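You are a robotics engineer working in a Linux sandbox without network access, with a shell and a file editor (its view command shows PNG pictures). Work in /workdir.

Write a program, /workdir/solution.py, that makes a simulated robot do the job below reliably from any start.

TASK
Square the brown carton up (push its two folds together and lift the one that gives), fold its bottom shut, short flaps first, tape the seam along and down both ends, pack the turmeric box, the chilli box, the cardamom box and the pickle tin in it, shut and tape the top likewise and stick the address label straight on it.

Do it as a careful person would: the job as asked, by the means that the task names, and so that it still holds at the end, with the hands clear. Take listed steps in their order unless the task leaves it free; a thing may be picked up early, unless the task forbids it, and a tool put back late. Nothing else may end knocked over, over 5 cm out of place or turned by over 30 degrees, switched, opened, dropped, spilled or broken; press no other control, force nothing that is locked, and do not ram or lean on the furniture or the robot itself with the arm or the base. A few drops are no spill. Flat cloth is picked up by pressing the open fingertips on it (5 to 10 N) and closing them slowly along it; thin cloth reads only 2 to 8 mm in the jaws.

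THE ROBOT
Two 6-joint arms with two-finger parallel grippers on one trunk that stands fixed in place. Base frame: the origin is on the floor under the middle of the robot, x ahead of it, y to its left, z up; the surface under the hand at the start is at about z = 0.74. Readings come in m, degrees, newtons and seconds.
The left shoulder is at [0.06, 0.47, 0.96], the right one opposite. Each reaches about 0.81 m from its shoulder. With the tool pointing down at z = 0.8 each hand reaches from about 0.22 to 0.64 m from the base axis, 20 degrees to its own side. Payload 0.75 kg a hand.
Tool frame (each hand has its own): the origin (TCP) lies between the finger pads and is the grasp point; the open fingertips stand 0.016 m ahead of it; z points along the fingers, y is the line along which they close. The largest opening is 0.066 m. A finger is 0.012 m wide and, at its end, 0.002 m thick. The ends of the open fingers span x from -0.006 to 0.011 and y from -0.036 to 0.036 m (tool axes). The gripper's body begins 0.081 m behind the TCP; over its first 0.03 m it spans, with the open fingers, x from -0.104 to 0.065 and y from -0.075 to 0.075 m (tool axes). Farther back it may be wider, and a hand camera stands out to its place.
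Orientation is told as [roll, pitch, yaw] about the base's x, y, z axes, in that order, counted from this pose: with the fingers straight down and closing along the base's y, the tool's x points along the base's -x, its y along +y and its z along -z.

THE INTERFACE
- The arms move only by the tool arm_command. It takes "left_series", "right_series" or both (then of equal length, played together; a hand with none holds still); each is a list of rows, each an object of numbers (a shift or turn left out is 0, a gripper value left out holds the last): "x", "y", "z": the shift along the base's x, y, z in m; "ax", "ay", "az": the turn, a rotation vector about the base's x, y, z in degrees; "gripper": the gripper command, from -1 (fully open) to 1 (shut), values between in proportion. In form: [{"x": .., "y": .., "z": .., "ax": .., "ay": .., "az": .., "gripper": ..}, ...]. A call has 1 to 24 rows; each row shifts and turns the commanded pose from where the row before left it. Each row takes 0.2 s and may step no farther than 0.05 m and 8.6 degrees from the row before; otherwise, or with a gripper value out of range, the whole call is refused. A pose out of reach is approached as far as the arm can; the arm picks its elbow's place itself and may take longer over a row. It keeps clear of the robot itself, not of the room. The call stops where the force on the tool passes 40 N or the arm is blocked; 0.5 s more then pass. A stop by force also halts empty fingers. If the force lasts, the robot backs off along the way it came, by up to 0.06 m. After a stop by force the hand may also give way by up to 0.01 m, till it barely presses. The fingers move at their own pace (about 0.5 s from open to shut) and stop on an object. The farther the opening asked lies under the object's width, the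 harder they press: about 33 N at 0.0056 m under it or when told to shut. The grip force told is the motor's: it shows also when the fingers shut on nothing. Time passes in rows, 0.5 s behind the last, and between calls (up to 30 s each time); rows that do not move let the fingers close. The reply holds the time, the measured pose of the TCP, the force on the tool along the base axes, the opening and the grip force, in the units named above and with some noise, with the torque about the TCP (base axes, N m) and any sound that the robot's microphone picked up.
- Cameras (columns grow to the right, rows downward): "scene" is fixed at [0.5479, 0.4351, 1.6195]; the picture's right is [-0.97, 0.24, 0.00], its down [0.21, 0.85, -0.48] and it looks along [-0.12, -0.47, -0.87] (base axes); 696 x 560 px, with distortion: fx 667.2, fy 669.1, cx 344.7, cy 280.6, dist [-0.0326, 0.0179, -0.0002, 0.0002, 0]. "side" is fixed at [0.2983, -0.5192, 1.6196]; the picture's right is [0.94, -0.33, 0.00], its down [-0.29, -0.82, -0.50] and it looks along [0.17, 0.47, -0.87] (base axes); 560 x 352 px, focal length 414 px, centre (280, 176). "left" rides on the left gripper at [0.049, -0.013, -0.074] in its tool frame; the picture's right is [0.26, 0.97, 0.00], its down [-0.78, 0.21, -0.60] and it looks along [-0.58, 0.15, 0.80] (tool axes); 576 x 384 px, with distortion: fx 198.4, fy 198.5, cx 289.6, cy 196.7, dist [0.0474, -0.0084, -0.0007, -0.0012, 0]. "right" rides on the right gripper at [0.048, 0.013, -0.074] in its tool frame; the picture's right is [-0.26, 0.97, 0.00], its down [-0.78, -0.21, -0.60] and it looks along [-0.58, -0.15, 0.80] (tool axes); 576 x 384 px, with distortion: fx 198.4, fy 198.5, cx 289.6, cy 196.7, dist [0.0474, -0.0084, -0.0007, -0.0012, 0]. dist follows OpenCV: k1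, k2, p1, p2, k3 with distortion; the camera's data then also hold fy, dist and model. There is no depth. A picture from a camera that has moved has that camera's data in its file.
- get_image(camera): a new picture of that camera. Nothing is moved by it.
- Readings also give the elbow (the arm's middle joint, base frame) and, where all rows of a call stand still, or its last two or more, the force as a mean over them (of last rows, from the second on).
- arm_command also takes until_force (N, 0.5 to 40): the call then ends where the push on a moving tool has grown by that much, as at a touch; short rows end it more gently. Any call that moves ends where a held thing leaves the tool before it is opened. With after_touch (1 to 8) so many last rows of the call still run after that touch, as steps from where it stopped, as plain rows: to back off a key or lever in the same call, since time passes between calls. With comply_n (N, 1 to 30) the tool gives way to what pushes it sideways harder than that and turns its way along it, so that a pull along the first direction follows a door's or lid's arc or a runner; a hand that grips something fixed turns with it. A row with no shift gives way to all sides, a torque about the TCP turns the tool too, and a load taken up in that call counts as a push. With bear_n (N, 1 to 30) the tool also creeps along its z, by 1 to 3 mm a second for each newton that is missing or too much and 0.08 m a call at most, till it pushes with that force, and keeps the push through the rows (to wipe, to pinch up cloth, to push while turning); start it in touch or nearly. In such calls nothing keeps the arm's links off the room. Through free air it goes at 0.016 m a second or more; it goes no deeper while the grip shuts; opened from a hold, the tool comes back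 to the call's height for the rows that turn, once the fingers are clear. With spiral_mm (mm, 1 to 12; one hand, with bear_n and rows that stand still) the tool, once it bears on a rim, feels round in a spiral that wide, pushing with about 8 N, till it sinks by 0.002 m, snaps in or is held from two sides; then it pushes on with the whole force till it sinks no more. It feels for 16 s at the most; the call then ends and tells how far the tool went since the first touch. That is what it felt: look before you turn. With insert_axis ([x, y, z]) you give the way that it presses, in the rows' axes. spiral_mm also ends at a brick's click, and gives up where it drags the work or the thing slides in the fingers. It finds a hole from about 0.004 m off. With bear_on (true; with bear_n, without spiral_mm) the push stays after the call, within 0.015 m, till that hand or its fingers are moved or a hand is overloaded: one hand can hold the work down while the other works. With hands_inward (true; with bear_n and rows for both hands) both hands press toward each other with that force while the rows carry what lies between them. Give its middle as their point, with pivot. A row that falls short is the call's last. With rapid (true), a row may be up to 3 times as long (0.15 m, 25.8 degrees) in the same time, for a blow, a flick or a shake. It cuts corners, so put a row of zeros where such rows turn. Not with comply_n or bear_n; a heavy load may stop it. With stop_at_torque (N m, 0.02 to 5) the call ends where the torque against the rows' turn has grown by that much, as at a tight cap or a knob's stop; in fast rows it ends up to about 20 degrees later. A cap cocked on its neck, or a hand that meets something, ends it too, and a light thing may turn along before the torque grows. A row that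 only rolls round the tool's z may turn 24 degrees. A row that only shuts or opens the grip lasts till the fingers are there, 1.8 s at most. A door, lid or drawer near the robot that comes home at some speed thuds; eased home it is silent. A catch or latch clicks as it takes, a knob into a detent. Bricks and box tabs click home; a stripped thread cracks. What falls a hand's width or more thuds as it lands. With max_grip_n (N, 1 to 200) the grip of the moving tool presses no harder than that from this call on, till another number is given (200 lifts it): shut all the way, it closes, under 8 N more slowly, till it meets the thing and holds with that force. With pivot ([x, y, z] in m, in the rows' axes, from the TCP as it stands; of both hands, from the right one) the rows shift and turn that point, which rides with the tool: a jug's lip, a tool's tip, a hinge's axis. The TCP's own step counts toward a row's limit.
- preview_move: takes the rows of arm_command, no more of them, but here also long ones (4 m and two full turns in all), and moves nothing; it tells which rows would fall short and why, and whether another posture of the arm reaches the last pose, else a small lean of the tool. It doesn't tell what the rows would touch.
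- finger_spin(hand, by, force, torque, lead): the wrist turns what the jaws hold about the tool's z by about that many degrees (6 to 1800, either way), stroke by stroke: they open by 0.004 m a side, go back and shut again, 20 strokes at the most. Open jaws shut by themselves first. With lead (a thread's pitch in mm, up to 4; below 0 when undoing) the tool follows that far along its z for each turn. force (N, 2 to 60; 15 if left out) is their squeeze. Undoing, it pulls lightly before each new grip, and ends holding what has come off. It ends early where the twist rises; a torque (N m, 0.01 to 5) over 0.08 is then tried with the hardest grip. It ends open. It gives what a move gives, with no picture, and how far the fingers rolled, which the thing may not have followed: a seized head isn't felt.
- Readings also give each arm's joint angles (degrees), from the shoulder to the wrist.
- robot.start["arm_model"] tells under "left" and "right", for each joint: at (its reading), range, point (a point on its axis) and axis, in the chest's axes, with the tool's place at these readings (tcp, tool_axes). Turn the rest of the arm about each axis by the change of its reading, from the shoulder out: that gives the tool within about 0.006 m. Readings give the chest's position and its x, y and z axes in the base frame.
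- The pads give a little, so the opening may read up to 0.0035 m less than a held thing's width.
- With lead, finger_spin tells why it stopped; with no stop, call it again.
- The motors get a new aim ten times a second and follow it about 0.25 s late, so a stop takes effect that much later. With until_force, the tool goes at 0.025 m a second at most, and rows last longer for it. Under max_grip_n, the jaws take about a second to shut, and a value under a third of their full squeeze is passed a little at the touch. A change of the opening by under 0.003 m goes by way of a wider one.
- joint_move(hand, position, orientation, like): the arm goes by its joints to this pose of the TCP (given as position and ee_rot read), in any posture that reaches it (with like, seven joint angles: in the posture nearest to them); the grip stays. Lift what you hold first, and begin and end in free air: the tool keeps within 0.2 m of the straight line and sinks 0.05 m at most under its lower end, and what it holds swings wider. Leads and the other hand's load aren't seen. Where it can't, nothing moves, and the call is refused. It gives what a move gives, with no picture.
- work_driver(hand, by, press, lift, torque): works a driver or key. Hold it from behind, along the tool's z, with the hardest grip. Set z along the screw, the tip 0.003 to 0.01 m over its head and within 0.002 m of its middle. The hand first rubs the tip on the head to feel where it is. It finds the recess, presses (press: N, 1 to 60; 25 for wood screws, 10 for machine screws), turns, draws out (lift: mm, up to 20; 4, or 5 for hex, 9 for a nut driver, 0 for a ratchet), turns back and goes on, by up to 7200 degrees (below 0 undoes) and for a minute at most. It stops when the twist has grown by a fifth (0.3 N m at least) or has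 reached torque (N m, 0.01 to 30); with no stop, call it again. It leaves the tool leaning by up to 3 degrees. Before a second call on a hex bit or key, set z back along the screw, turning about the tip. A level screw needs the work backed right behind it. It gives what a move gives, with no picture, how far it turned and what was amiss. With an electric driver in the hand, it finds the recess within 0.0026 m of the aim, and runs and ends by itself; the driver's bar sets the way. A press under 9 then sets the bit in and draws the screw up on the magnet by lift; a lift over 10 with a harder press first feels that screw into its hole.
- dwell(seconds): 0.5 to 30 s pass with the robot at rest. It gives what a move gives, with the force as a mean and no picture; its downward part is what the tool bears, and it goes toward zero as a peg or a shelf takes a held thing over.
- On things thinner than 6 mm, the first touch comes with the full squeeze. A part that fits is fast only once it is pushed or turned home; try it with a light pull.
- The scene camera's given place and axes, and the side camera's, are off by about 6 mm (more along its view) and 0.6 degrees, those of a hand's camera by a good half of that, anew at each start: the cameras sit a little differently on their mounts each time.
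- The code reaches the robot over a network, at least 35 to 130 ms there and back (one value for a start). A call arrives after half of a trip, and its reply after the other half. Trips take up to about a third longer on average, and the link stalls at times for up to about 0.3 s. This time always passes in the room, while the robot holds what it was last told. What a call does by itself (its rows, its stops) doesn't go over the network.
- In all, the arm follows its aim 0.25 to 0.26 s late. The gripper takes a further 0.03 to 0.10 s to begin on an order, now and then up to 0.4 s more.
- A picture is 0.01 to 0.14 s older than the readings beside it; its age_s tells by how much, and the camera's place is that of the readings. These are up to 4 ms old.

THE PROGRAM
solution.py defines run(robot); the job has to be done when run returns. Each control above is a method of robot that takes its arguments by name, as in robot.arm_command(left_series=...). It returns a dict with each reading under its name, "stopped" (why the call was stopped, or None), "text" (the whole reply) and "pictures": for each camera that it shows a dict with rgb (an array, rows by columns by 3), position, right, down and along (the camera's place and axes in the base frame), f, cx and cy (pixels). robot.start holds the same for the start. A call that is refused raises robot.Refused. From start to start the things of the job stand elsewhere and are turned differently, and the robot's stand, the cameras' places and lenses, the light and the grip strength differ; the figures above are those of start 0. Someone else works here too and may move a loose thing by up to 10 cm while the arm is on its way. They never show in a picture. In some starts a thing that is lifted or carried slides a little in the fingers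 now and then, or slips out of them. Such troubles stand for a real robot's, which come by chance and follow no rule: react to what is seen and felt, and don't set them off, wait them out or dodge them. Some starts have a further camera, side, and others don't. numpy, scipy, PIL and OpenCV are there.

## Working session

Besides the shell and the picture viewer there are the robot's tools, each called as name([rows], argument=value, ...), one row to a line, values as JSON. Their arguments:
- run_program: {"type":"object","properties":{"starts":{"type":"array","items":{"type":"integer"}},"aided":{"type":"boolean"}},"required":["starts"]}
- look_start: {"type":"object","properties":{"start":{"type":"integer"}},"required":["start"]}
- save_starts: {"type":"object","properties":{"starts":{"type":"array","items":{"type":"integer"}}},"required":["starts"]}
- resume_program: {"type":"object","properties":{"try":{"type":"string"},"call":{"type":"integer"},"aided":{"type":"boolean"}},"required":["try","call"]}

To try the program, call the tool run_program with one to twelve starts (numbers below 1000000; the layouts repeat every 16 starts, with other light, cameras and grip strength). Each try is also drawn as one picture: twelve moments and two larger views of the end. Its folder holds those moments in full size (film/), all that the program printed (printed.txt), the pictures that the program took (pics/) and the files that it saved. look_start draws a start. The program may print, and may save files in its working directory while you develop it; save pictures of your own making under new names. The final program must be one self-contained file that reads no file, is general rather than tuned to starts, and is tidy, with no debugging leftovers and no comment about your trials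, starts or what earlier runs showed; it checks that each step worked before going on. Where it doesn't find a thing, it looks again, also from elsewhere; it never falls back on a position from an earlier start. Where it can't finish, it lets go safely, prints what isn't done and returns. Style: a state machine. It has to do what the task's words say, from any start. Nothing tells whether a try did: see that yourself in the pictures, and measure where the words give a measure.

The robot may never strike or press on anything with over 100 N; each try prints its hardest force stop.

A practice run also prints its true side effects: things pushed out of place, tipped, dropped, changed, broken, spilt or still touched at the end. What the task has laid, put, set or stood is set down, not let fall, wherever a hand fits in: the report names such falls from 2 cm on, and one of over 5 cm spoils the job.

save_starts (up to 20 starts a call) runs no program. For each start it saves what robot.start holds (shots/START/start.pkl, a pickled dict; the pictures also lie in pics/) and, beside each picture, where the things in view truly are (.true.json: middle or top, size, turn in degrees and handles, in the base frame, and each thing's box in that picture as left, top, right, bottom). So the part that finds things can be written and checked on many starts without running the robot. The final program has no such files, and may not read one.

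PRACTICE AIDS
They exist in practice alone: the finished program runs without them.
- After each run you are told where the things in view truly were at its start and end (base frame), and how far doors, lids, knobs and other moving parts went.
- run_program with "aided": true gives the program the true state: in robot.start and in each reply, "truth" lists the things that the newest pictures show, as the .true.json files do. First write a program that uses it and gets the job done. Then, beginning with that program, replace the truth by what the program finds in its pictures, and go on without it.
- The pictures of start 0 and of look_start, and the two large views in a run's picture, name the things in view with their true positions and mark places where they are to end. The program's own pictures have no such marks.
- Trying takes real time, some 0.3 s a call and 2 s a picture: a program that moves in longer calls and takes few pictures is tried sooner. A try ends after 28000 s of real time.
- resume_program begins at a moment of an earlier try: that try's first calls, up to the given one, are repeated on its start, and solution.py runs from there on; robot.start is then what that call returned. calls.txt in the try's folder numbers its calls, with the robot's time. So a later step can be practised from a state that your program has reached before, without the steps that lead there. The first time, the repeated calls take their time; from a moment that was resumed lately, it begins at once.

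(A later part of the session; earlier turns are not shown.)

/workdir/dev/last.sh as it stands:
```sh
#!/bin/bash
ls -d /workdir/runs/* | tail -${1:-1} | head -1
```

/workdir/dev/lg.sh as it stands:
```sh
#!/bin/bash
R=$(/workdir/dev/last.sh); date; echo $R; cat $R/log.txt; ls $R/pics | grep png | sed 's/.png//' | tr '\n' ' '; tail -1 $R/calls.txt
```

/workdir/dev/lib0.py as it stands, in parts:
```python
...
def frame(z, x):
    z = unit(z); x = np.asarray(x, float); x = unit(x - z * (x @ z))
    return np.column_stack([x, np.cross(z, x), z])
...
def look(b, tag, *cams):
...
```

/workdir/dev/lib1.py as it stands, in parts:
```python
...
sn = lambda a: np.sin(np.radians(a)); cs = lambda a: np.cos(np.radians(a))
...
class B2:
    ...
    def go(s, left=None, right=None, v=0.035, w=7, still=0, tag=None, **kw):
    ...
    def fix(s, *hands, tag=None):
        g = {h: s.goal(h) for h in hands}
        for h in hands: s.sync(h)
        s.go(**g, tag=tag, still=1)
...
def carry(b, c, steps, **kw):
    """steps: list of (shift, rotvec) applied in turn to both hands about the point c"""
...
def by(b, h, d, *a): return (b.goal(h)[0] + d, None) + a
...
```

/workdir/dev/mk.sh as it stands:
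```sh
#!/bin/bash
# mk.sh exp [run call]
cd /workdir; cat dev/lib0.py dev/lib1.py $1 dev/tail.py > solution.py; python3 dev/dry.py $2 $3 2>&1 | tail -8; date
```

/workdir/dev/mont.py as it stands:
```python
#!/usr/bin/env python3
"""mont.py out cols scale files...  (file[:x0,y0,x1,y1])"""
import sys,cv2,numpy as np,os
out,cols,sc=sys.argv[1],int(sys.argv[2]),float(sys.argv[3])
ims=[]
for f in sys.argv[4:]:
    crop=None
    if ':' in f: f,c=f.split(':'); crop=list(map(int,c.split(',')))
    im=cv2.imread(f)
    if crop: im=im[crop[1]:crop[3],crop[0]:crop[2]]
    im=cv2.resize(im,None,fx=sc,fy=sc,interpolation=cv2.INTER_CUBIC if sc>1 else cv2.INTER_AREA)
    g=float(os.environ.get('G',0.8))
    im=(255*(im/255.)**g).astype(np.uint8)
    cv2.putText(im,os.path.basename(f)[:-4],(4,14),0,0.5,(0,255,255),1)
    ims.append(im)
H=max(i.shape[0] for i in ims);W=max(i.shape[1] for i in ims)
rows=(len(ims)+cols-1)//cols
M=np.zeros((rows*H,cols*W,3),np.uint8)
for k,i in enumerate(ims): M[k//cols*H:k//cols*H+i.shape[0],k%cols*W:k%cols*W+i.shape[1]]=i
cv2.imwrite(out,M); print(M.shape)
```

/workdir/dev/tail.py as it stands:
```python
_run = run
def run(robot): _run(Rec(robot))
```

resume_program(try="015_start0", call=62, aided=true)

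```text
start 0: the program ran to its end; ended at 132 s after 29 calls; force stops 0; side effects: none; picture: runs/018_start0/film.png
truly, at the start (base frame, m): brown carton middle [0.446, -0.085, 0.742], turned -90.0 degrees; turmeric box middle [0.313, 0.108, 0.757], turned -90.0 degrees; brown carton inside top [0.401, -0.085, 0.828], turned -90.0 degrees; chilli box middle [0.371, 0.229, 0.757], turned -142.0 degrees; cardamom box middle [0.453, 0.101, 0.755], turned 70.0 degrees; pickle tin middle [0.473, 0.26, 0.761], turned 174.0 degrees; address label middle [0.566, 0.165, 0.815], turned -90.0 degrees; brown carton left bottom flap middle [0.356, -0.05, 0.749], turned to 0.0 degrees (shut 90.0, open 0.0); brown carton front bottom flap middle [0.352, -0.085, 0.742], turned to 0.0 degrees (shut 90.0, open 0.0); brown carton left wall middle [0.446, -0.05, 0.749], turned to 2.0 degrees (shut 90.0, open 0.0); brown carton back bottom flap middle [0.352, -0.255, 0.752], turned to 0.0 degrees (shut 90.0, open 0.0); brown carton back wall middle [0.446, -0.255, 0.752], turned to 178.0 degrees (shut 90.0, open 0.0); brown carton left top flap middle [0.536, -0.05, 0.749], turned to 0.0 degrees (shut 90.0, open 0.0); brown carton front top flap middle [0.54, -0.085, 0.742], turned to 0.0 degrees (shut 90.0, open 0.0); brown carton back top flap middle [0.54, -0.255, 0.752], turned to 0.0 degrees (shut 90.0, open 0.0); label feeder middle [0.592, 0.165, 0.777], turned -90.0 degrees
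truly, at the end (base frame, m): brown carton middle [0.371, -0.036, 0.876], turned -35.0 degrees; turmeric box middle [0.294, 0.26, 0.757], turned -56.0 degrees; brown carton inside top [0.42, 0.035, 0.921], turned -35.0 degrees; chilli box middle [0.38, 0.263, 0.757], turned -139.0 degrees; cardamom box middle [0.448, 0.252, 0.755], turned 71.0 degrees; pickle tin middle [0.483, 0.314, 0.761], turned 155.0 degrees; address label middle [0.573, 0.188, 0.815], turned -127.0 degrees; brown carton back bottom flap middle [0.473, 0.103, 0.97], turned to 1.5 degrees (shut 90.0, open 0.0); brown carton left bottom flap middle [0.354, 0.08, 0.939], turned to 69.0 degrees (shut 90.0, open 0.0); brown carton back wall middle [0.473, 0.104, 0.876], turned to 91.7 degrees (shut 90.0, open 0.0); brown carton front bottom flap middle [0.371, -0.035, 0.97], turned to 0.8 degrees (shut 90.0, open 0.0); brown carton left wall middle [0.322, 0.103, 0.876], turned to 88.3 degrees (shut 90.0, open 0.0); brown carton right bottom flap middle [0.502, -0.021, 0.959], turned to 34.8 degrees (shut 90.0, open 0.0); brown carton right wall middle [0.522, -0.035, 0.876], turned to 88.3 degrees (shut 90.0, open 0.0); brown carton back top flap middle [0.474, 0.105, 0.783], turned to -1.0 degrees (shut 90.0, open 0.0); brown carton left top flap middle [0.321, 0.104, 0.787], turned to -0.5 degrees (shut 90.0, open 0.0)
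truly, parts that move: brown carton left bottom flap turns from 90 (shut) to 0 (open) degrees: 0 at the start, -1.6 to 117.2 on the way, 69 at the end; brown carton front bottom flap turns from 90 (shut) to 0 (open) degrees: 0 at the start, -11.9 to 4.3 on the way, 0.8 at the end; brown carton left wall turns from 90 (shut) to 0 (open) degrees: 2 at the start, 2 to 135 on the way, 88.3 at the end; brown carton back bottom flap turns from 90 (shut) to 0 (open) degrees: 0 at the start, -8.6 to 1.6 on the way, 1.5 at the end; brown carton back wall turns from 90 (shut) to 0 (open) degrees: 178 at the start, 45 to 178 on the way, 91.7 at the end; brown carton left top flap turns from 90 (shut) to 0 (open) degrees: 0 at the start, -0.5 to 0 on the way, -0.5 at the end; brown carton front top flap turns from 90 (shut) to 0 (open) degrees: 0 at the start, -3.1 to 1.4 on the way, 0.9 at the end; brown carton back top flap turns from 90 (shut) to 0 (open) degrees: 0 at the start, -1.2 to 7.7 on the way, -1 at the end
```

```bash
cd /workdir && dev/lg.sh
```

```text
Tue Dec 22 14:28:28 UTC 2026
/workdir/runs/018_start0
yaw l t 98.3 [0.312 0.066 0.995] err [-2  1  3] [ 1. -1. -1.] F [0 0 4] q [ 73  36  58 -40 108 113] w 0.0023  
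yaw r t 98.3 [ 0.472 -0.118  0.985] err [2 4 3] [ 1.  1. -0.] F [0 2 6] q [41 10 99 -2 27  3] w 0.0024  
LOOK rel  bbf=0 bw=92 fbf=0 ftf=0 lbf=0 ltf=0 lw=87 rbf=0 rtf=0 rw=87 | brown carton [0.33, -0.073, 0.876] yaw -48.0 tilt 90 
pre l t 104.9 [0.33  0.118 0.975] err [3 5 2] [-0.  1. -0.] F [ 0 -1  4] q [ 53  -6 125 -19  15  28] w 0.0305  
pre r t 104.9 [ 0.525 -0.131  0.969] err [ 3  4 -4] [ 1.  1. -1.] F [0 1 5] q [35 27 68  1 62 -4] w 0.0659  
short l t 108.3 [0.377 0.074 0.939] err [15  1 42] [-5. -2.  2.] F [-3 14 23] q [  51    7  119 -120    8  130] w 0.0296  
short r t 108.3 [ 0.514 -0.101  0.934] err [ 30 -10  41] [ 4. -4. -4.] F [10  0 31] q [40 33 63 -3 64  4] w 0.065  
LOOK short  bbf=-8 bw=96 fbf=-11 lbf=68 ltf=0 lw=83 rbf=63 rtf=0 rw=83 | brown carton [0.339, -0.06, 0.876] yaw -47.0 tilt 90 
LOOK p30  bbf=-8 bw=96 fbf=-11 lbf=69 ltf=0 lw=83 rbf=63 rtf=0 rw=83 | brown carton [0.339, -0.06, 0.876] yaw -47.0 tilt 90 
pinch r t 110.5 [ 0.493 -0.075  0.933] err [10 16 40] [ 5. -3. -1.] F [ 5  4 27] q [43 33 63 -2 64  4] w 0.0  
LOOK p0  bbf=-8 bw=95 fbf=-11 lbf=70 ltf=0 lw=84 rbf=64 rtf=0 rw=84 | brown carton [0.339, -0.061, 0.876] yaw -47.0 tilt 90 
LOOK up  bbf=-1 btf=1 bw=92 fbf=-1 lbf=112 ltf=0 lw=87 rbf=34 rw=87 | brown carton [0.313, -0.042, 0.876] yaw -48.0 tilt 90 
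35 r t 117.4 [ 0.389 -0.086  0.976] err [-1  1 -6] [ 0.  1. -1.] F [-7 -8 -2] q [ 52   6 102 -14  34  21] w 0.0493  
LOOK F  bbf=1 btf=7 bw=92 fbf=4 lbf=113 ltf=0 lw=87 rbf=34 rw=87 | brown carton [0.336, -0.038, 0.877] yaw -43.0 tilt 90 
90 r t 119.7 [ 0.405 -0.069  0.921] err [-5 -1 -8] [-1.  2. -0.] F [-11 -14   0] q [51 18 92 -9 42 16] w 0.0496  
LOOK F  bbf=1 bw=92 fbf=1 ftf=-1 lbf=117 ltf=0 lw=87 rbf=34 rw=87 | brown carton [0.37, -0.035, 0.876] yaw -35.0 tilt 90 
press r t 120.5 [ 0.408 -0.067  0.921] err [-3  1  0] [ 0.  1. -0.] F [-2 -3  9] q [51 18 93 -9 41 16] w 0.0496  
   LIMIT/JUMP left [ 55.   6. 123. -74.   6.  78.]
LOOK out  bbf=0 bw=92 fbf=1 ftf=-3 lbf=71 lw=87 rbf=34 rtf=0 rw=87 | brown carton [0.374, -0.032, 0.876] yaw -35.0 tilt 90 
STOP l t 127.0 [0.434 0.098 0.982] err [80 68 14] [-0. -1.  7.] F [ 5 -5  0] q [44 11 94 -3 41 10] w 0.0663 stopped in row 15 (left hand): the arm was blocked (hand on something outsi [('stops so far', 1)]
LOOK k1  bbf=1 bw=92 fbf=0 ftf=-1 lbf=68 lw=87 rbf=34 rtf=0 rw=87 | brown carton [0.372, -0.034, 0.876] yaw -35.0 tilt 90 
STOP l t 130.0 [0.431 0.096 0.954] err [77 67 33] [ 0. -3.  7.] F [ 5 -8  0] q [ 48  13  99 -20  36  32] w 0.0663 stopped in row 12 (left hand): the arm was blocked (hand on something outsi [('stops so far', 2)]
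LOOK end  bbf=1 btf=-1 bw=91 fbf=0 lbf=69 ltf=0 lw=88 rbf=34 rw=88 | brown carton [0.371, -0.036, 0.876] yaw -35.0 tilt 90 
084_side 088_side 089_scene 091_scene 093_scene 096_scene 099_scene 101_scene 104_scene 106_scene 109_scene 110_side 91 131.6 s get_image
```

```bash
cd /workdir && P=runs/018_start0/pics; python3 dev/mont.py v/a.png 3 1.6 $P/088_side.png:80,0,380,300 $P/089_scene.png:200,170,550,470 $P/096_scene.png:200,170,550,470
```

```text
(480, 1680, 3)
```

View /workdir/v/a.png

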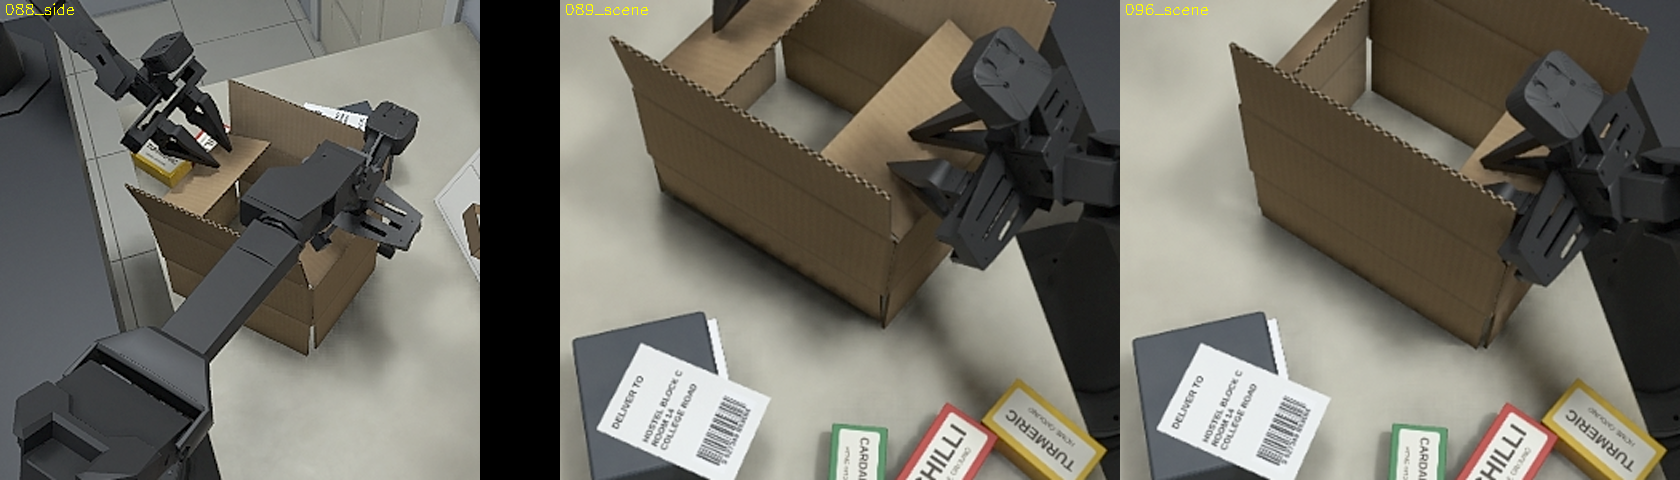

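```bash
cd /workdir && sed -n 62,72p runs/018_start0/calls.txt | tr '\n' ';'; cat > dev/e13.py <<'E'
def run(robot):
    b = B2(robot); look(b,'x','left','right')
E
dev/mk.sh dev/e13.py 018 68
```

```text
62 96.0 s arm_command;63 98.3 s arm_command;64 99.5 s arm_command;65 100.8 s arm_command;66 100.9 s get_image;67 104.9 s arm_command;68 108.3 s arm_command;69 108.4 s get_image;70 108.4 s get_image;71 109.4 s arm_command;72 109.5 s get_image; dry ok
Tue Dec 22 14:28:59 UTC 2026
```

resume_program(try="018_start0", call=68, aided=true)

```text
start 0: the program ran to its end; ended at 108 s after 2 calls; force stops 0; side effects: pa carton left bottom is still touched; pa carton right bottom is still touched; picture: runs/019_start0/film.png
truly, at the start (base frame, m): brown carton middle [0.446, -0.085, 0.742], turned -90.0 degrees; turmeric box middle [0.313, 0.108, 0.757], turned -90.0 degrees; brown carton inside top [0.401, -0.085, 0.828], turned -90.0 degrees; chilli box middle [0.371, 0.229, 0.757], turned -142.0 degrees; cardamom box middle [0.453, 0.101, 0.755], turned 70.0 degrees; pickle tin middle [0.473, 0.26, 0.761], turned 174.0 degrees; address label middle [0.566, 0.165, 0.815], turned -90.0 degrees; brown carton left bottom flap middle [0.356, -0.05, 0.749], turned to 0.0 degrees (shut 90.0, open 0.0); brown carton front bottom flap middle [0.352, -0.085, 0.742], turned to 0.0 degrees (shut 90.0, open 0.0); brown carton left wall middle [0.446, -0.05, 0.749], turned to 2.0 degrees (shut 90.0, open 0.0); brown carton back bottom flap middle [0.352, -0.255, 0.752], turned to 0.0 degrees (shut 90.0, open 0.0); brown carton back wall middle [0.446, -0.255, 0.752], turned to 178.0 degrees (shut 90.0, open 0.0); brown carton left top flap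 middle [0.536, -0.05, 0.749], turned to 0.0 degrees (shut 90.0, open 0.0); brown carton front top flap middle [0.54, -0.085, 0.742], turned to 0.0 degrees (shut 90.0, open 0.0); brown carton back top flap middle [0.54, -0.255, 0.752], turned to 0.0 degrees (shut 90.0, open 0.0); label feeder middle [0.592, 0.165, 0.777], turned -90.0 degrees
truly, at the end (base frame, m): brown carton middle [0.339, -0.06, 0.876], turned -47.0 degrees; turmeric box middle [0.294, 0.26, 0.757], turned -56.0 degrees; brown carton inside top [0.403, -0.001, 0.92], turned -47.0 degrees; chilli box middle [0.38, 0.263, 0.757], turned -139.0 degrees; cardamom box middle [0.448, 0.252, 0.755], turned 71.0 degrees; pickle tin middle [0.483, 0.314, 0.761], turned 155.0 degrees; address label middle [0.573, 0.188, 0.815], turned -127.0 degrees; brown carton left bottom flap middle [0.35, 0.05, 0.938], turned to 68.8 degrees (shut 90.0, open 0.0); brown carton right bottom flap middle [0.469, -0.066, 0.942], turned to 63.1 degrees (shut 90.0, open 0.0); brown carton right wall middle [0.492, -0.097, 0.876], turned to 83.6 degrees (shut 90.0, open 0.0); brown carton left wall middle [0.326, 0.082, 0.876], turned to 83.6 degrees (shut 90.0, open 0.0); brown carton back bottom flap middle [0.483, 0.049, 0.969], turned to -8.6 degrees (shut 90.0, open 0.0); brown carton back wall middle [0.479, 0.044, 0.876], turned to 96.4 degrees (shut 90.0, open 0.0); brown carton front bottom flap middle [0.333, -0.066, 0.969], turned to -11.9 degrees (shut 90.0, open 0.0); brown carton right top flap middle [0.491, -0.097, 0.786], turned to -0.0 degrees (shut 90.0, open 0.0); brown carton left top flap middle [0.326, 0.082, 0.786], turned to -0.5 degrees (shut 90.0, open 0.0)
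truly, parts that move: brown carton left bottom flap turns from 90 (shut) to 0 (open) degrees: 0 at the start, -1.6 to 68.8 on the way, 68.8 at the end; brown carton front bottom flap turns from 90 (shut) to 0 (open) degrees: 0 at the start, -11.9 to 0.5 on the way, -11.9 at the end; brown carton left wall turns from 90 (shut) to 0 (open) degrees: 2 at the start, 2 to 135 on the way, 83.6 at the end; brown carton back bottom flap turns from 90 (shut) to 0 (open) degrees: 0 at the start, -8.6 to 0 on the way, -8.6 at the end; brown carton back wall turns from 90 (shut) to 0 (open) degrees: 178 at the start, 45 to 178 on the way, 96.4 at the end; brown carton left top flap turns from 90 (shut) to 0 (open) degrees: 0 at the start, -0.5 to 0 on the way, -0.5 at the end; brown carton front top flap turns from 90 (shut) to 0 (open) degrees: 0 at the start, 0 to 1.4 on the way, 1.4 at the end; brown carton back top flap turns from 90 (shut) to 0 (open) degrees: 0 at the start, 0 to 0 on the way, 0 at the end
```

```bash
cd /workdir && dev/lg.sh; P=$(dev/last.sh)/pics; python3 dev/mont.py v/a.png 2 1.4 $(ls $P/*left.png | tail -1) $(ls $P/*right.png | tail -1)
```

```text
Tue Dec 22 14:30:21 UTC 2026
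/workdir/runs/019_start0
LOOK x  bbf=-8 bw=96 fbf=-11 lbf=68 ltf=0 lw=83 rbf=63 rtf=0 rw=83 | brown carton [0.339, -0.06, 0.876] yaw -47.0 tilt 90 
089_left 090_right 70 108.5 s get_image
(538, 1612, 3)
```

View /workdir/v/a.png

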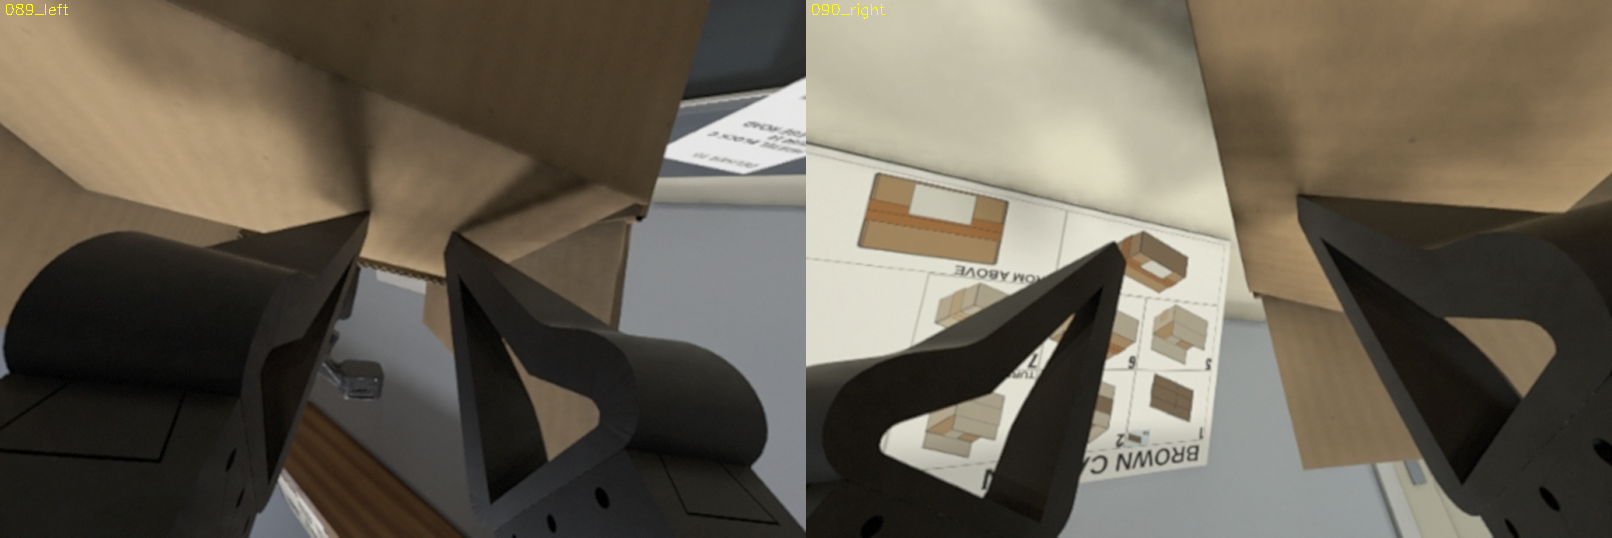

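```bash
cd /workdir
cat > dev/e12.py <<'E'
def run(robot):
    b = B2(robot); Z=np.array([0,0,1.])
    psi=20; S=np.array([-sn(psi),cs(psi),0]); T=np.array([cs(psi),sn(psi),0])
    b.go(left=by(b,'left',[.007,0,0]),right=by(b,'right',[-.007,0,0]))
    carry(b,[.41,.02,1],[([0,-.1,0],[0,0,psi]),([0,0,-.014],[0,0,0])],tag='yaw')
    b.go(left=(None,None,.05),right=(None,None,.05))
    b.go(left=by(b,'left',.045*Z-.04*T),right=by(b,'right',.06*Z-.04*T)); th=look(b,'rel','side')
    if th['brown carton']['tilt']==0: th['brown carton']={'yaw':-70,'centre':np.array([.41,-.08,.876])-.087*T}
    psi=th['brown carton']['yaw']+90; S=np.array([-sn(psi),cs(psi),0]); T=np.array([cs(psi),sn(psi),0])
    C=np.array(th['brown carton']['centre'])+.087*T+.047*Z
    P=lambda s,t,z: C+s*S+t*T+z*Z
    RL=lambda a: frame(-S*sn(a)-Z*cs(a),S-Z)
    RS=lambda a: frame(S*sn(a)-Z*cs(a),-S-Z)
    RR=lambda a: frame(T*sn(a)-Z*cs(a),-T-Z)
    b.go(left=[(P(.16,-.03,.11),None),(P(.15,0,.11),RL(50),.06),(P(.14,0,.06),None)],right=[(P(-.15,0,.12),RS(50),.06),(P(-.14,0,.06),None)],tag='pre')
    A=(0,20,45,70,92,110); r=.06
    b.go(left=[(P(.123-r*sn(a),0,.003+r*cs(a)),None) for a in A],right=[(P(-.123+r*sn(a),0,.003+r*cs(a)),None) for a in A],v=.01,tag='short'); look(b,'short','side')
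    b.go(left=[(P(.07,0,.03),None),(P(.095,0,.05),None,.025),(P(.1,.04,.035),None),(P(.092,.04,.015),None),(P(.088,.04,-.005),None),(P(.09,.04,-.028),None)],v=.012,tag='hold'); look(b,'hold','scene')
    b.go(right=[(P(-.07,0,.03),None),(P(-.1,0,.12),None,.066),(P(-.12,.015,.12),RR(15)),(P(-.12,.015,.04),None)])
    b.go(right=[(P(-.116,.015,0),None),(P(-.118,.015,-.03),None)],v=.01,tag='in'); look(b,'in','scene')
    b.go(right=(None,None,.03)); look(b,'p30','scene')
    b.go(right=(None,None,.0),tag='pinch'); look(b,'p0','scene')
    b.go(right=(None,None,.066)); b.go(right=(P(-.116,.015,.12),None)); look(b,'up','scene')
    r=.07
    b.go(right=[(P(-.05,-.12,.13),RR(40),.066),(P(.06,-.12,.11),None),(P(.06,-.10,r),None)])
    for A in ((10,20,35),(50,65,80,90)):
        b.go(right=[(P(.06,-.089+r*sn(a),.006+r*cs(a)),None) for a in A],v=.01,tag=A[-1]); look(b,'F','scene')
E
dev/mk.sh dev/e12.py 015 62
```

```text
 dry ok
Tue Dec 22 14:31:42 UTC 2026
```

resume_program(try="015_start0", call=62, aided=true)

```text
start 0: the program ran to its end; ended at 136 s after 26 calls; force stops 0; side effects: pa carton left bottom is still touched; pa carton front bottom is still touched; picture: runs/020_start0/film.png
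truly, at the start (base frame, m): brown carton middle [0.446, -0.085, 0.742], turned -90.0 degrees; turmeric box middle [0.313, 0.108, 0.757], turned -90.0 degrees; brown carton inside top [0.401, -0.085, 0.828], turned -90.0 degrees; chilli box middle [0.371, 0.229, 0.757], turned -142.0 degrees; cardamom box middle [0.453, 0.101, 0.755], turned 70.0 degrees; pickle tin middle [0.473, 0.26, 0.761], turned 174.0 degrees; address label middle [0.566, 0.165, 0.815], turned -90.0 degrees; brown carton left bottom flap middle [0.356, -0.05, 0.749], turned to 0.0 degrees (shut 90.0, open 0.0); brown carton front bottom flap middle [0.352, -0.085, 0.742], turned to 0.0 degrees (shut 90.0, open 0.0); brown carton left wall middle [0.446, -0.05, 0.749], turned to 2.0 degrees (shut 90.0, open 0.0); brown carton back bottom flap middle [0.352, -0.255, 0.752], turned to 0.0 degrees (shut 90.0, open 0.0); brown carton back wall middle [0.446, -0.255, 0.752], turned to 178.0 degrees (shut 90.0, open 0.0); brown carton left top flap middle [0.536, -0.05, 0.749], turned to 0.0 degrees (shut 90.0, open 0.0); brown carton front top flap middle [0.54, -0.085, 0.742], turned to 0.0 degrees (shut 90.0, open 0.0); brown carton back top flap middle [0.54, -0.255, 0.752], turned to 0.0 degrees (shut 90.0, open 0.0); label feeder middle [0.592, 0.165, 0.777], turned -90.0 degrees
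truly, at the end (base frame, m): brown carton middle [0.331, -0.104, 0.877], turned -71.0 degrees; turmeric box middle [0.294, 0.26, 0.757], turned -56.0 degrees; brown carton inside top [0.412, -0.075, 0.922], turned -71.0 degrees; chilli box middle [0.38, 0.263, 0.757], turned -139.0 degrees; cardamom box middle [0.448, 0.252, 0.755], turned 71.0 degrees; pickle tin middle [0.483, 0.314, 0.761], turned 155.0 degrees; address label middle [0.573, 0.188, 0.815], turned -127.0 degrees; brown carton left bottom flap middle [0.384, 0.001, 0.903], turned to 118.2 degrees (shut 90.0, open 0.0); brown carton left wall middle [0.373, 0.037, 0.876], turned to 87.9 degrees (shut 90.0, open 0.0); brown carton front bottom flap middle [0.371, -0.089, 0.931], turned to 86.2 degrees (shut 90.0, open 0.0); brown carton back wall middle [0.497, -0.052, 0.877], turned to 92.1 degrees (shut 90.0, open 0.0); brown carton back bottom flap middle [0.497, -0.051, 0.971], turned to -0.5 degrees (shut 90.0, open 0.0); brown carton left top flap middle [0.373, 0.037, 0.786], turned to -0.5 degrees (shut 90.0, open 0.0); brown carton right bottom flap middle [0.441, -0.151, 0.923], turned to 91.7 degrees (shut 90.0, open 0.0); brown carton back top flap middle [0.496, -0.053, 0.784], turned to 1.6 degrees (shut 90.0, open 0.0); brown carton front top flap middle [0.333, -0.104, 0.784], turned to 2.6 degrees (shut 90.0, open 0.0)
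truly, parts that move: brown carton left bottom flap turns from 90 (shut) to 0 (open) degrees: 0 at the start, -1.7 to 119.1 on the way, 118.2 at the end; brown carton front bottom flap turns from 90 (shut) to 0 (open) degrees: 0 at the start, 0 to 86.2 on the way, 86.2 at the end; brown carton left wall turns from 90 (shut) to 0 (open) degrees: 2 at the start, 2 to 135 on the way, 87.9 at the end; brown carton back bottom flap turns from 90 (shut) to 0 (open) degrees: 0 at the start, -0.5 to 0 on the way, -0.5 at the end; brown carton back wall turns from 90 (shut) to 0 (open) degrees: 178 at the start, 45 to 178 on the way, 92.1 at the end; brown carton left top flap turns from 90 (shut) to 0 (open) degrees: 0 at the start, -0.5 to 0 on the way, -0.5 at the end; brown carton front top flap turns from 90 (shut) to 0 (open) degrees: 0 at the start, -1.5 to 2.6 on the way, 2.6 at the end; brown carton back top flap turns from 90 (shut) to 0 (open) degrees: 0 at the start, 0 to 5.6 on the way, 1.6 at the end
```

```bash
cd /workdir && dev/lg.sh
```

```text
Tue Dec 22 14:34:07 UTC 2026
/workdir/runs/020_start0
yaw l t 98.5 [0.364 0.034 0.992] err [-1  2  2] [ 0. -1. -1.] F [-3  8  5] q [ 70  34  62 -44  90  98] w 0.0025  
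yaw r t 98.5 [ 0.437 -0.2    0.986] err [3 2 5] [ 1. -0. -1.] F [0 0 8] q [ 43  -2 115 -38  30  52] w 0.0025  
LOOK rel  bbf=0 bw=87 fbf=0 lbf=0 ltf=0 lw=92 rbf=0 rtf=0 rw=92 | brown carton [0.327, -0.11, 0.876] yaw -72.0 tilt 90 
pre l t 108.3 [0.366 0.055 0.981] err [-1  5 -2] [ 0.  3. -1.] F [1 0 3] q [ 43   8 106  51  33 -60] w 0.06  
pre r t 108.3 [ 0.453 -0.213  0.981] err [ 0  4 -2] [-0.  3. -0.] F [1 0 3] q [  13   24   82   47   87 -101] w 0.0607  
short l t 112.1 [ 0.39  -0.018  0.91 ] err [0 2 4] [-0.  2. -1.] F [ 2 -2  5] q [ 47  25  95  62  25 -70] w 0.06  
short r t 112.1 [ 0.427 -0.14   0.909] err [-3  6  4] [0. 3. 0.] F [1 3 7] q [  23   29   89   52   73 -105] w 0.0607  
LOOK short  bbf=0 bw=90 fbf=0 lbf=112 ltf=0 lw=89 rbf=109 rtf=0 rw=89 | brown carton [0.33, -0.108, 0.876] yaw -72.0 tilt 90 
hold l t 116.2 [0.423 0.011 0.915] err [ 3 -4 20] [-2.  1. -1.] F [ 1  0 15] q [ 41  25  95  68  29 -80] w 0.0252  
LOOK hold  bbf=0 bw=92 fbf=0 lbf=117 ltf=0 lw=87 rbf=109 rtf=0 rw=87 | brown carton [0.329, -0.111, 0.876] yaw -72.0 tilt 90 
in r t 123.6 [ 0.46  -0.186  0.896] err [0 5 3] [ 1. -0. -1.] F [1 0 6] q [38 20 91 -9 55 26] w 0.0662  
LOOK in  bbf=0 bw=92 fbf=0 lbf=117 ltf=0 lw=87 rbf=120 rtf=0 rw=87 | brown carton [0.33, -0.111, 0.876] yaw -71.0 tilt 90 
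LOOK p30  bbf=0 bw=92 fbf=0 lbf=117 ltf=0 lw=87 rbf=137 rtf=0 rw=87 | brown carton [0.329, -0.109, 0.876] yaw -71.0 tilt 90 
pinch r t 125.8 [ 0.462 -0.19   0.894] err [2 1 1] [ 1. -0. -1.] F [0 0 4] q [37 20 91 -9 55 26] w 0.0063  
LOOK p0  bbf=0 bw=92 fbf=0 lbf=117 ltf=0 lw=87 rbf=172 rtf=0 rw=87 | brown carton [0.329, -0.104, 0.877] yaw -71.0 tilt 90 
LOOK up  bbf=0 btf=0 bw=91 fbf=0 lbf=117 ltf=0 lw=88 rbf=91 rw=88 | brown carton [0.328, -0.104, 0.876] yaw -71.0 tilt 90 
35 r t 133.5 [ 0.335 -0.031  0.99 ] err [-10  10   3] [ 1. -0.  1.] F [ -6 -10   3] q [ 70  14  91 -42  55  73] w 0.0654  
LOOK F  bbf=0 btf=5 bw=92 fbf=16 ftf=-1 lbf=119 ltf=0 lw=87 rbf=91 | brown carton [0.336, -0.1, 0.879] yaw -70.0 tilt 90 
90 r t 135.7 [ 0.372 -0.023  0.935] err [-1  9  6] [ 1. -1.  1.] F [0 3 9] q [ 67  21  91 -46  47  76] w 0.0654  
LOOK F  bbf=0 btf=1 bw=92 fbf=86 ftf=2 lbf=118 ltf=0 lw=87 rbf=91 | brown carton [0.331, -0.104, 0.877] yaw -71.0 tilt 90 
085_side 090_side 093_scene 097_scene 099_scene 101_scene 104_scene 107_scene 109_scene 88 135.8 s get_image
```

```bash
cd /workdir
cat > dev/e14.py <<'E'
def run(robot):
    b = B2(robot); Z=np.array([0,0,1.])
    psi=19; S=np.array([-sn(psi),cs(psi),0]); T=np.array([cs(psi),sn(psi),0])
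    C=np.array([.331,-.104,.876])+.087*T+.047*Z
    P=lambda s,t,z: C+s*S+t*T+z*Z
    RL=lambda a: frame(-S*sn(a)-Z*cs(a),S-Z)
    RS=lambda a: frame(S*sn(a)-Z*cs(a),-S-Z)
    arc=lambda s,a,r,g=-1,o=0: P(s,o+g*(.089-r*sn(a)),.006+r*cs(a))
    b.go(right=[(arc(.06,a,.07),None) for a in (70,50,30)]+[(P(.04,-.06,.1),None,.01),(P(-.04,-.05,.1),RS(50))],v=.02)
    b.go(right=[(arc(-.04,a,.055),None) for a in (25,45,70,90)]+[(P(-.04,-.034,-.01),None)],v=.01,tag='press')
    b.go(left=[(P(.10,.04,.0),None),(P(.13,.04,.03),None),(P(.16,.04,.07),None,.066),(P(.16,.135,.075),RL(40)),(P(.04,.135,.075),None)],v=.02); look(b,'out','scene')
    b.go(left=[(arc(.04,a,.07,1,.035),None) for a in (0,15,30,45)]+[(P(.04,.04,.04),None),(P(.04,0,.035),None)],v=.01,tag='k1'); look(b,'k1','scene')
    b.go(left=(P(.04,0,-.004),None),v=.01,tag='k2')
    b.go(right=by(b,'right',.1*Z-.08*S)); look(b,'end','scene')
    U=np.array([cs(10),sn(10),0]); G=np.array([.366,-.539,.769])+.048*U; Rg=frame(-Z,-U)
    b.pt['right']=np.zeros(3)
    b.go(right=[(G+.25*Z,Rg,.05),(G+.07*Z,None)]); b.fix('right'); b.go(right=(G-.004*Z,None),v=.012); b.go(right=(None,None,0),tag='grip'); look(b,'grip','right')
    b.go(right=(G+.12*Z,None),v=.012,still=3,tag='lift'); look(b,'lift','right','scene')
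E
dev/mk.sh dev/e14.py 020 87
```

```text
 dry ok
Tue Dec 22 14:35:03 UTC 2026
```

resume_program(try="020_start0", call=87, aided=true)

```text
start 0: the program ran to its end; ended at 168 s after 17 calls; force stops 0; side effects: pa carton is still touched; pa carton front bottom is still touched; pa gun is still touched; pa carton left bottom is still touched; pa carton back bottom is still touched; picture: runs/021_start0/film.png
truly, at the start (base frame, m): brown carton middle [0.446, -0.085, 0.742], turned -90.0 degrees; turmeric box middle [0.313, 0.108, 0.757], turned -90.0 degrees; brown carton inside top [0.401, -0.085, 0.828], turned -90.0 degrees; chilli box middle [0.371, 0.229, 0.757], turned -142.0 degrees; cardamom box middle [0.453, 0.101, 0.755], turned 70.0 degrees; pickle tin middle [0.473, 0.26, 0.761], turned 174.0 degrees; address label middle [0.566, 0.165, 0.815], turned -90.0 degrees; brown carton left bottom flap middle [0.356, -0.05, 0.749], turned to 0.0 degrees (shut 90.0, open 0.0); brown carton front bottom flap middle [0.352, -0.085, 0.742], turned to 0.0 degrees (shut 90.0, open 0.0); brown carton left wall middle [0.446, -0.05, 0.749], turned to 2.0 degrees (shut 90.0, open 0.0); brown carton back bottom flap middle [0.352, -0.255, 0.752], turned to 0.0 degrees (shut 90.0, open 0.0); brown carton back wall middle [0.446, -0.255, 0.752], turned to 178.0 degrees (shut 90.0, open 0.0); brown carton left top flap middle [0.536, -0.05, 0.749], turned to 0.0 degrees (shut 90.0, open 0.0); brown carton front top flap middle [0.54, -0.085, 0.742], turned to 0.0 degrees (shut 90.0, open 0.0); brown carton back top flap middle [0.54, -0.255, 0.752], turned to 0.0 degrees (shut 90.0, open 0.0); label feeder middle [0.592, 0.165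, 0.777], turned -90.0 degrees
truly, at the end (base frame, m): brown carton middle [0.372, -0.041, 0.855], turned -47.0 degrees; turmeric box middle [0.294, 0.26, 0.757], turned -56.0 degrees; brown carton inside top [0.412, -0.003, 0.935], turned -47.0 degrees; chilli box middle [0.38, 0.263, 0.757], turned -139.0 degrees; cardamom box middle [0.448, 0.252, 0.755], turned 71.0 degrees; pickle tin middle [0.483, 0.314, 0.761], turned 155.0 degrees; address label middle [0.573, 0.188, 0.815], turned -127.0 degrees; brown carton front bottom flap middle [0.335, -0.076, 0.933], turned to -10.4 degrees (shut 90.0, open 0.0); red tape gun middle [0.455, -0.506, 0.873], turned 10.0 degrees; brown carton right bottom flap middle [0.467, -0.061, 0.936], turned to 90.8 degrees (shut 90.0, open 0.0); brown carton left bottom flap middle [0.355, 0.05, 0.942], turned to 81.8 degrees (shut 90.0, open 0.0); brown carton right wall middle [0.512, -0.078, 0.896], turned to 89.1 degrees (shut 90.0, open 0.0); brown carton left wall middle [0.345, 0.099, 0.896], turned to 89.1 degrees (shut 90.0, open 0.0); brown carton back bottom flap middle [0.453, 0.033, 1.02], turned to -1.7 degrees (shut 90.0, open 0.0); brown carton back wall middle [0.485, 0.062, 0.936], turned to 90.8 degrees (shut 90.0, open 0.0); brown carton front top flap middle [0.408, -0.007, 0.775], turned to 8.5 degrees (shut 90.0, open 0.0)
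truly, parts that move: brown carton left bottom flap turns from 90 (shut) to 0 (open) degrees: 0 at the start, -1.7 to 122.2 on the way, 81.8 at the end; brown carton front bottom flap turns from 90 (shut) to 0 (open) degrees: 0 at the start, -34.8 to 12.4 on the way, -10.4 at the end; brown carton left wall turns from 90 (shut) to 0 (open) degrees: 2 at the start, 2 to 135 on the way, 89.1 at the end; brown carton back bottom flap turns from 90 (shut) to 0 (open) degrees: 0 at the start, -1.7 to 0 on the way, -1.7 at the end; brown carton back wall turns from 90 (shut) to 0 (open) degrees: 178 at the start, 45 to 178 on the way, 90.8 at the end; brown carton left top flap turns from 90 (shut) to 0 (open) degrees: 0 at the start, -0.5 to 0 on the way, -0.1 at the end; brown carton front top flap turns from 90 (shut) to 0 (open) degrees: 0 at the start, -3.8 to 8.5 on the way, 8.5 at the end; brown carton back top flap turns from 90 (shut) to 0 (open) degrees: 0 at the start, 0 to 16.4 on the way, 11.6 at the end
```

```bash
cd /workdir && dev/lg.sh; cat > dev/pv.sh <<'E'
#!/bin/bash
# pv.sh n cols scale [pattern] : montage of the last n pictures of the last run
cd /workdir; P=$(dev/last.sh)/pics; python3 dev/mont.py v/a.png $2 $3 $(ls $P/*$4*.png | tail -$1 | sed "s/\$/$5/")
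E
chmod +x dev/pv.sh; dev/pv.sh 4 2 1
```

```text
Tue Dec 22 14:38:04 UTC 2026
/workdir/runs/021_start0
press r t 144.3 [ 0.406 -0.139  0.897] err [ 12 -14 -16] [-1.  1. -1.] F [0 0 4] q [  25   26   96   52   67 -108] w 0.0101  
LOOK out  bbf=-1 bw=92 fbf=0 ftf=1 lbf=76 lw=87 rbf=91 rtf=0 rw=87 | brown carton [0.401, -0.038, 0.879] yaw -74.0 tilt 91 
k1 l t 153.0 [ 0.422 -0.019  0.945] err [ 21  18 -13] [1. 1. 2.] F [17 -5  0] q [ 47  28  76  21  42 -28] w 0.0645  
LOOK k1  bbf=-1 bw=92 fbf=-34 ftf=1 lbf=72 lw=87 rbf=91 rtf=0 rw=87 | brown carton [0.397, -0.04, 0.877] yaw -73.0 tilt 88 
k2 l t 154.5 [ 0.387 -0.042  0.907] err [-13  -4 -12] [ 1.  2. -1.] F [ 0 -2  8] q [ 51  31  80  24  37 -31] w 0.0658  
LOOK end  bbf=-1 bw=90 fbf=-10 ftf=8 lbf=81 lw=89 rbf=90 rtf=0 rw=89 | brown carton [0.372, -0.041, 0.855] yaw -46.0 tilt 62 
grip r t 164.8 [ 0.411 -0.53   0.765] err [-2  0  0] [-0. -0.  0.] F [ 3 -2  5] q [ -8  24 118  -3  38 -16] w 0.0217  
LOOK grip  bbf=-1 bw=90 fbf=-10 ftf=8 lbf=81 lw=89 rbf=90 rw=89 | brown carton [0.372, -0.041, 0.855] yaw -47.0 tilt 62 | red tape gun [0.455, -0.507, 0.769] yaw 10.0 tilt 0 
lift r t 168.3 [ 0.411 -0.53   0.886] err [-3  1 -3] [0. 0. 0.] F [  0   0 -10] q [ -8   9 112  -3  60 -16] w 0.0217  
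LOOK lift  bbf=-1 bw=90 fbf=-10 ftf=8 lbf=81 lw=89 rbf=90 rw=89 | brown carton [0.372, -0.041, 0.855] yaw -47.0 tilt 62 | red tape gun [0.455, -0.506, 0.873] yaw 10.0 tilt 18 
116_scene 118_scene 121_scene 127_right 129_right 130_scene 104 168.4 s get_image
(1120, 1392, 3)
```

View /workdir/v/a.png

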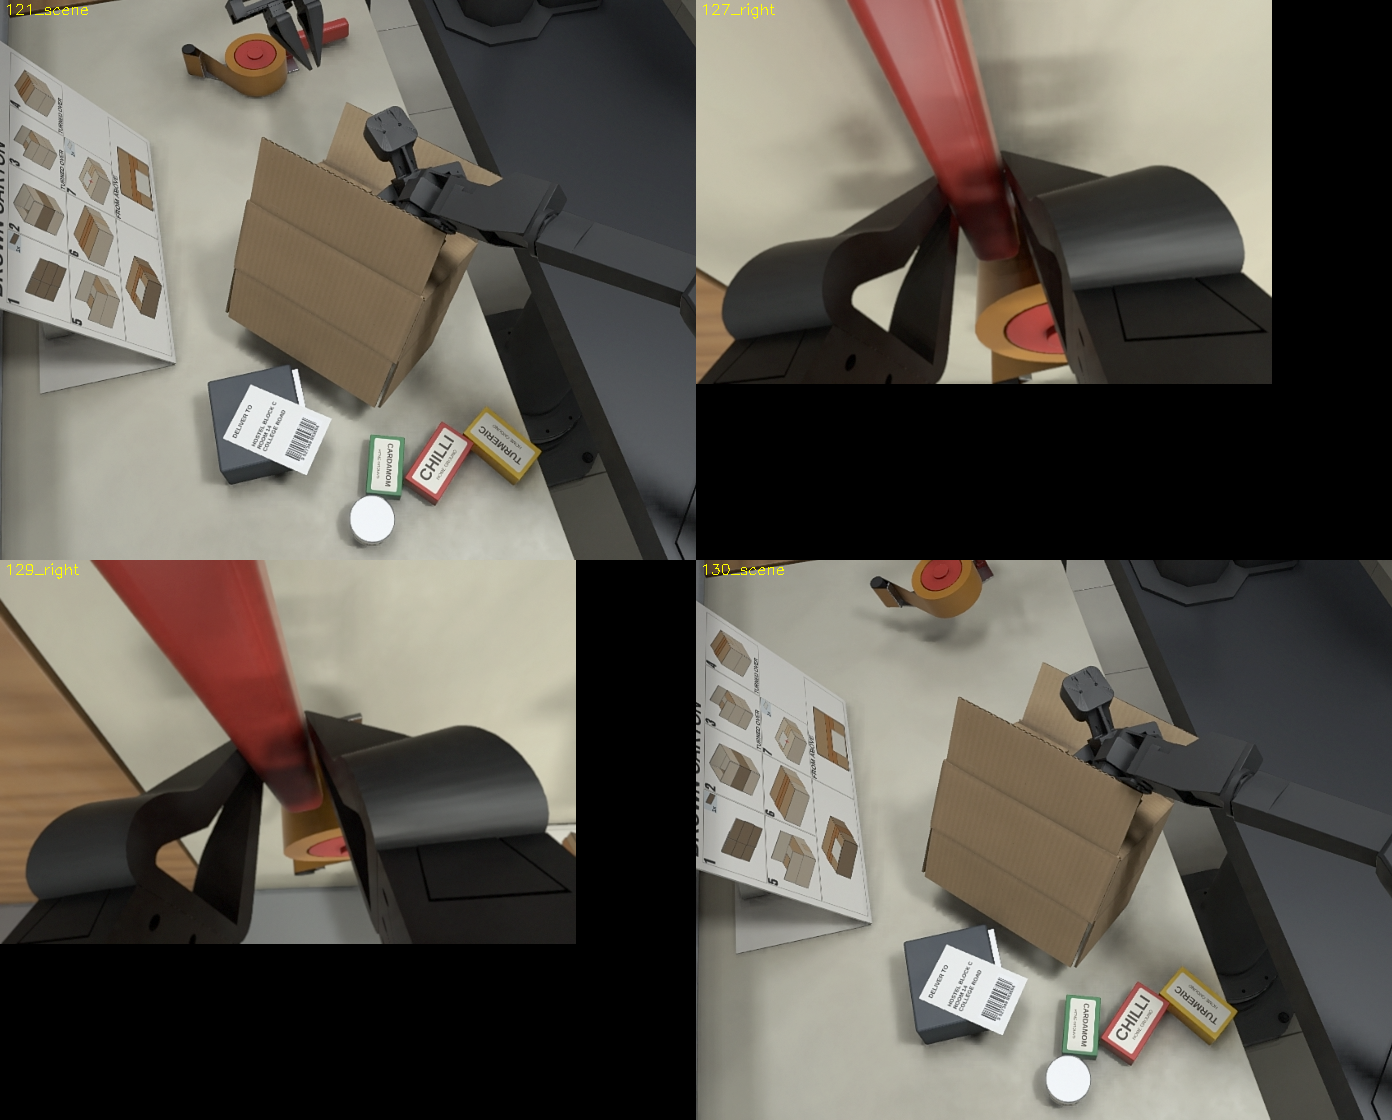

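```bash
cd /workdir && ls runs/021_start0/film runs/021_start0; sed -n 80,90p runs/021_start0/calls.txt | tr '\n' ';'; python3 dev/mont.py v/a.png 4 1 runs/020_start0/pics/{093,104,107,109}_scene.png:200,80,600,450 $(ls runs/021_start0/film/* | sed -n '8,11p' | sed 's/$/:200,80,600,450/')
```

```text
runs/021_start0:
calls.txt
film
film.png
log.txt
pics
printed.txt
q.txt
solution.py

runs/021_start0/film:
00_85s.png
01_92s.png
02_107s.png
03_112s.png
04_121s.png
05_129s.png
06_144s.png
07_149s.png
08_153s.png
09_156s.png
10_168s.png
11_168s.png
80 126.1 s get_image;81 127.3 s arm_command;82 128.9 s arm_command;83 129.0 s get_image;84 131.8 s arm_command;85 133.8 s arm_command;86 133.8 s get_image;87 136.0 s arm_command;88 140.8 s arm_command;89 144.3 s arm_command;90 149.0 s arm_command;(740, 1600, 3)
```

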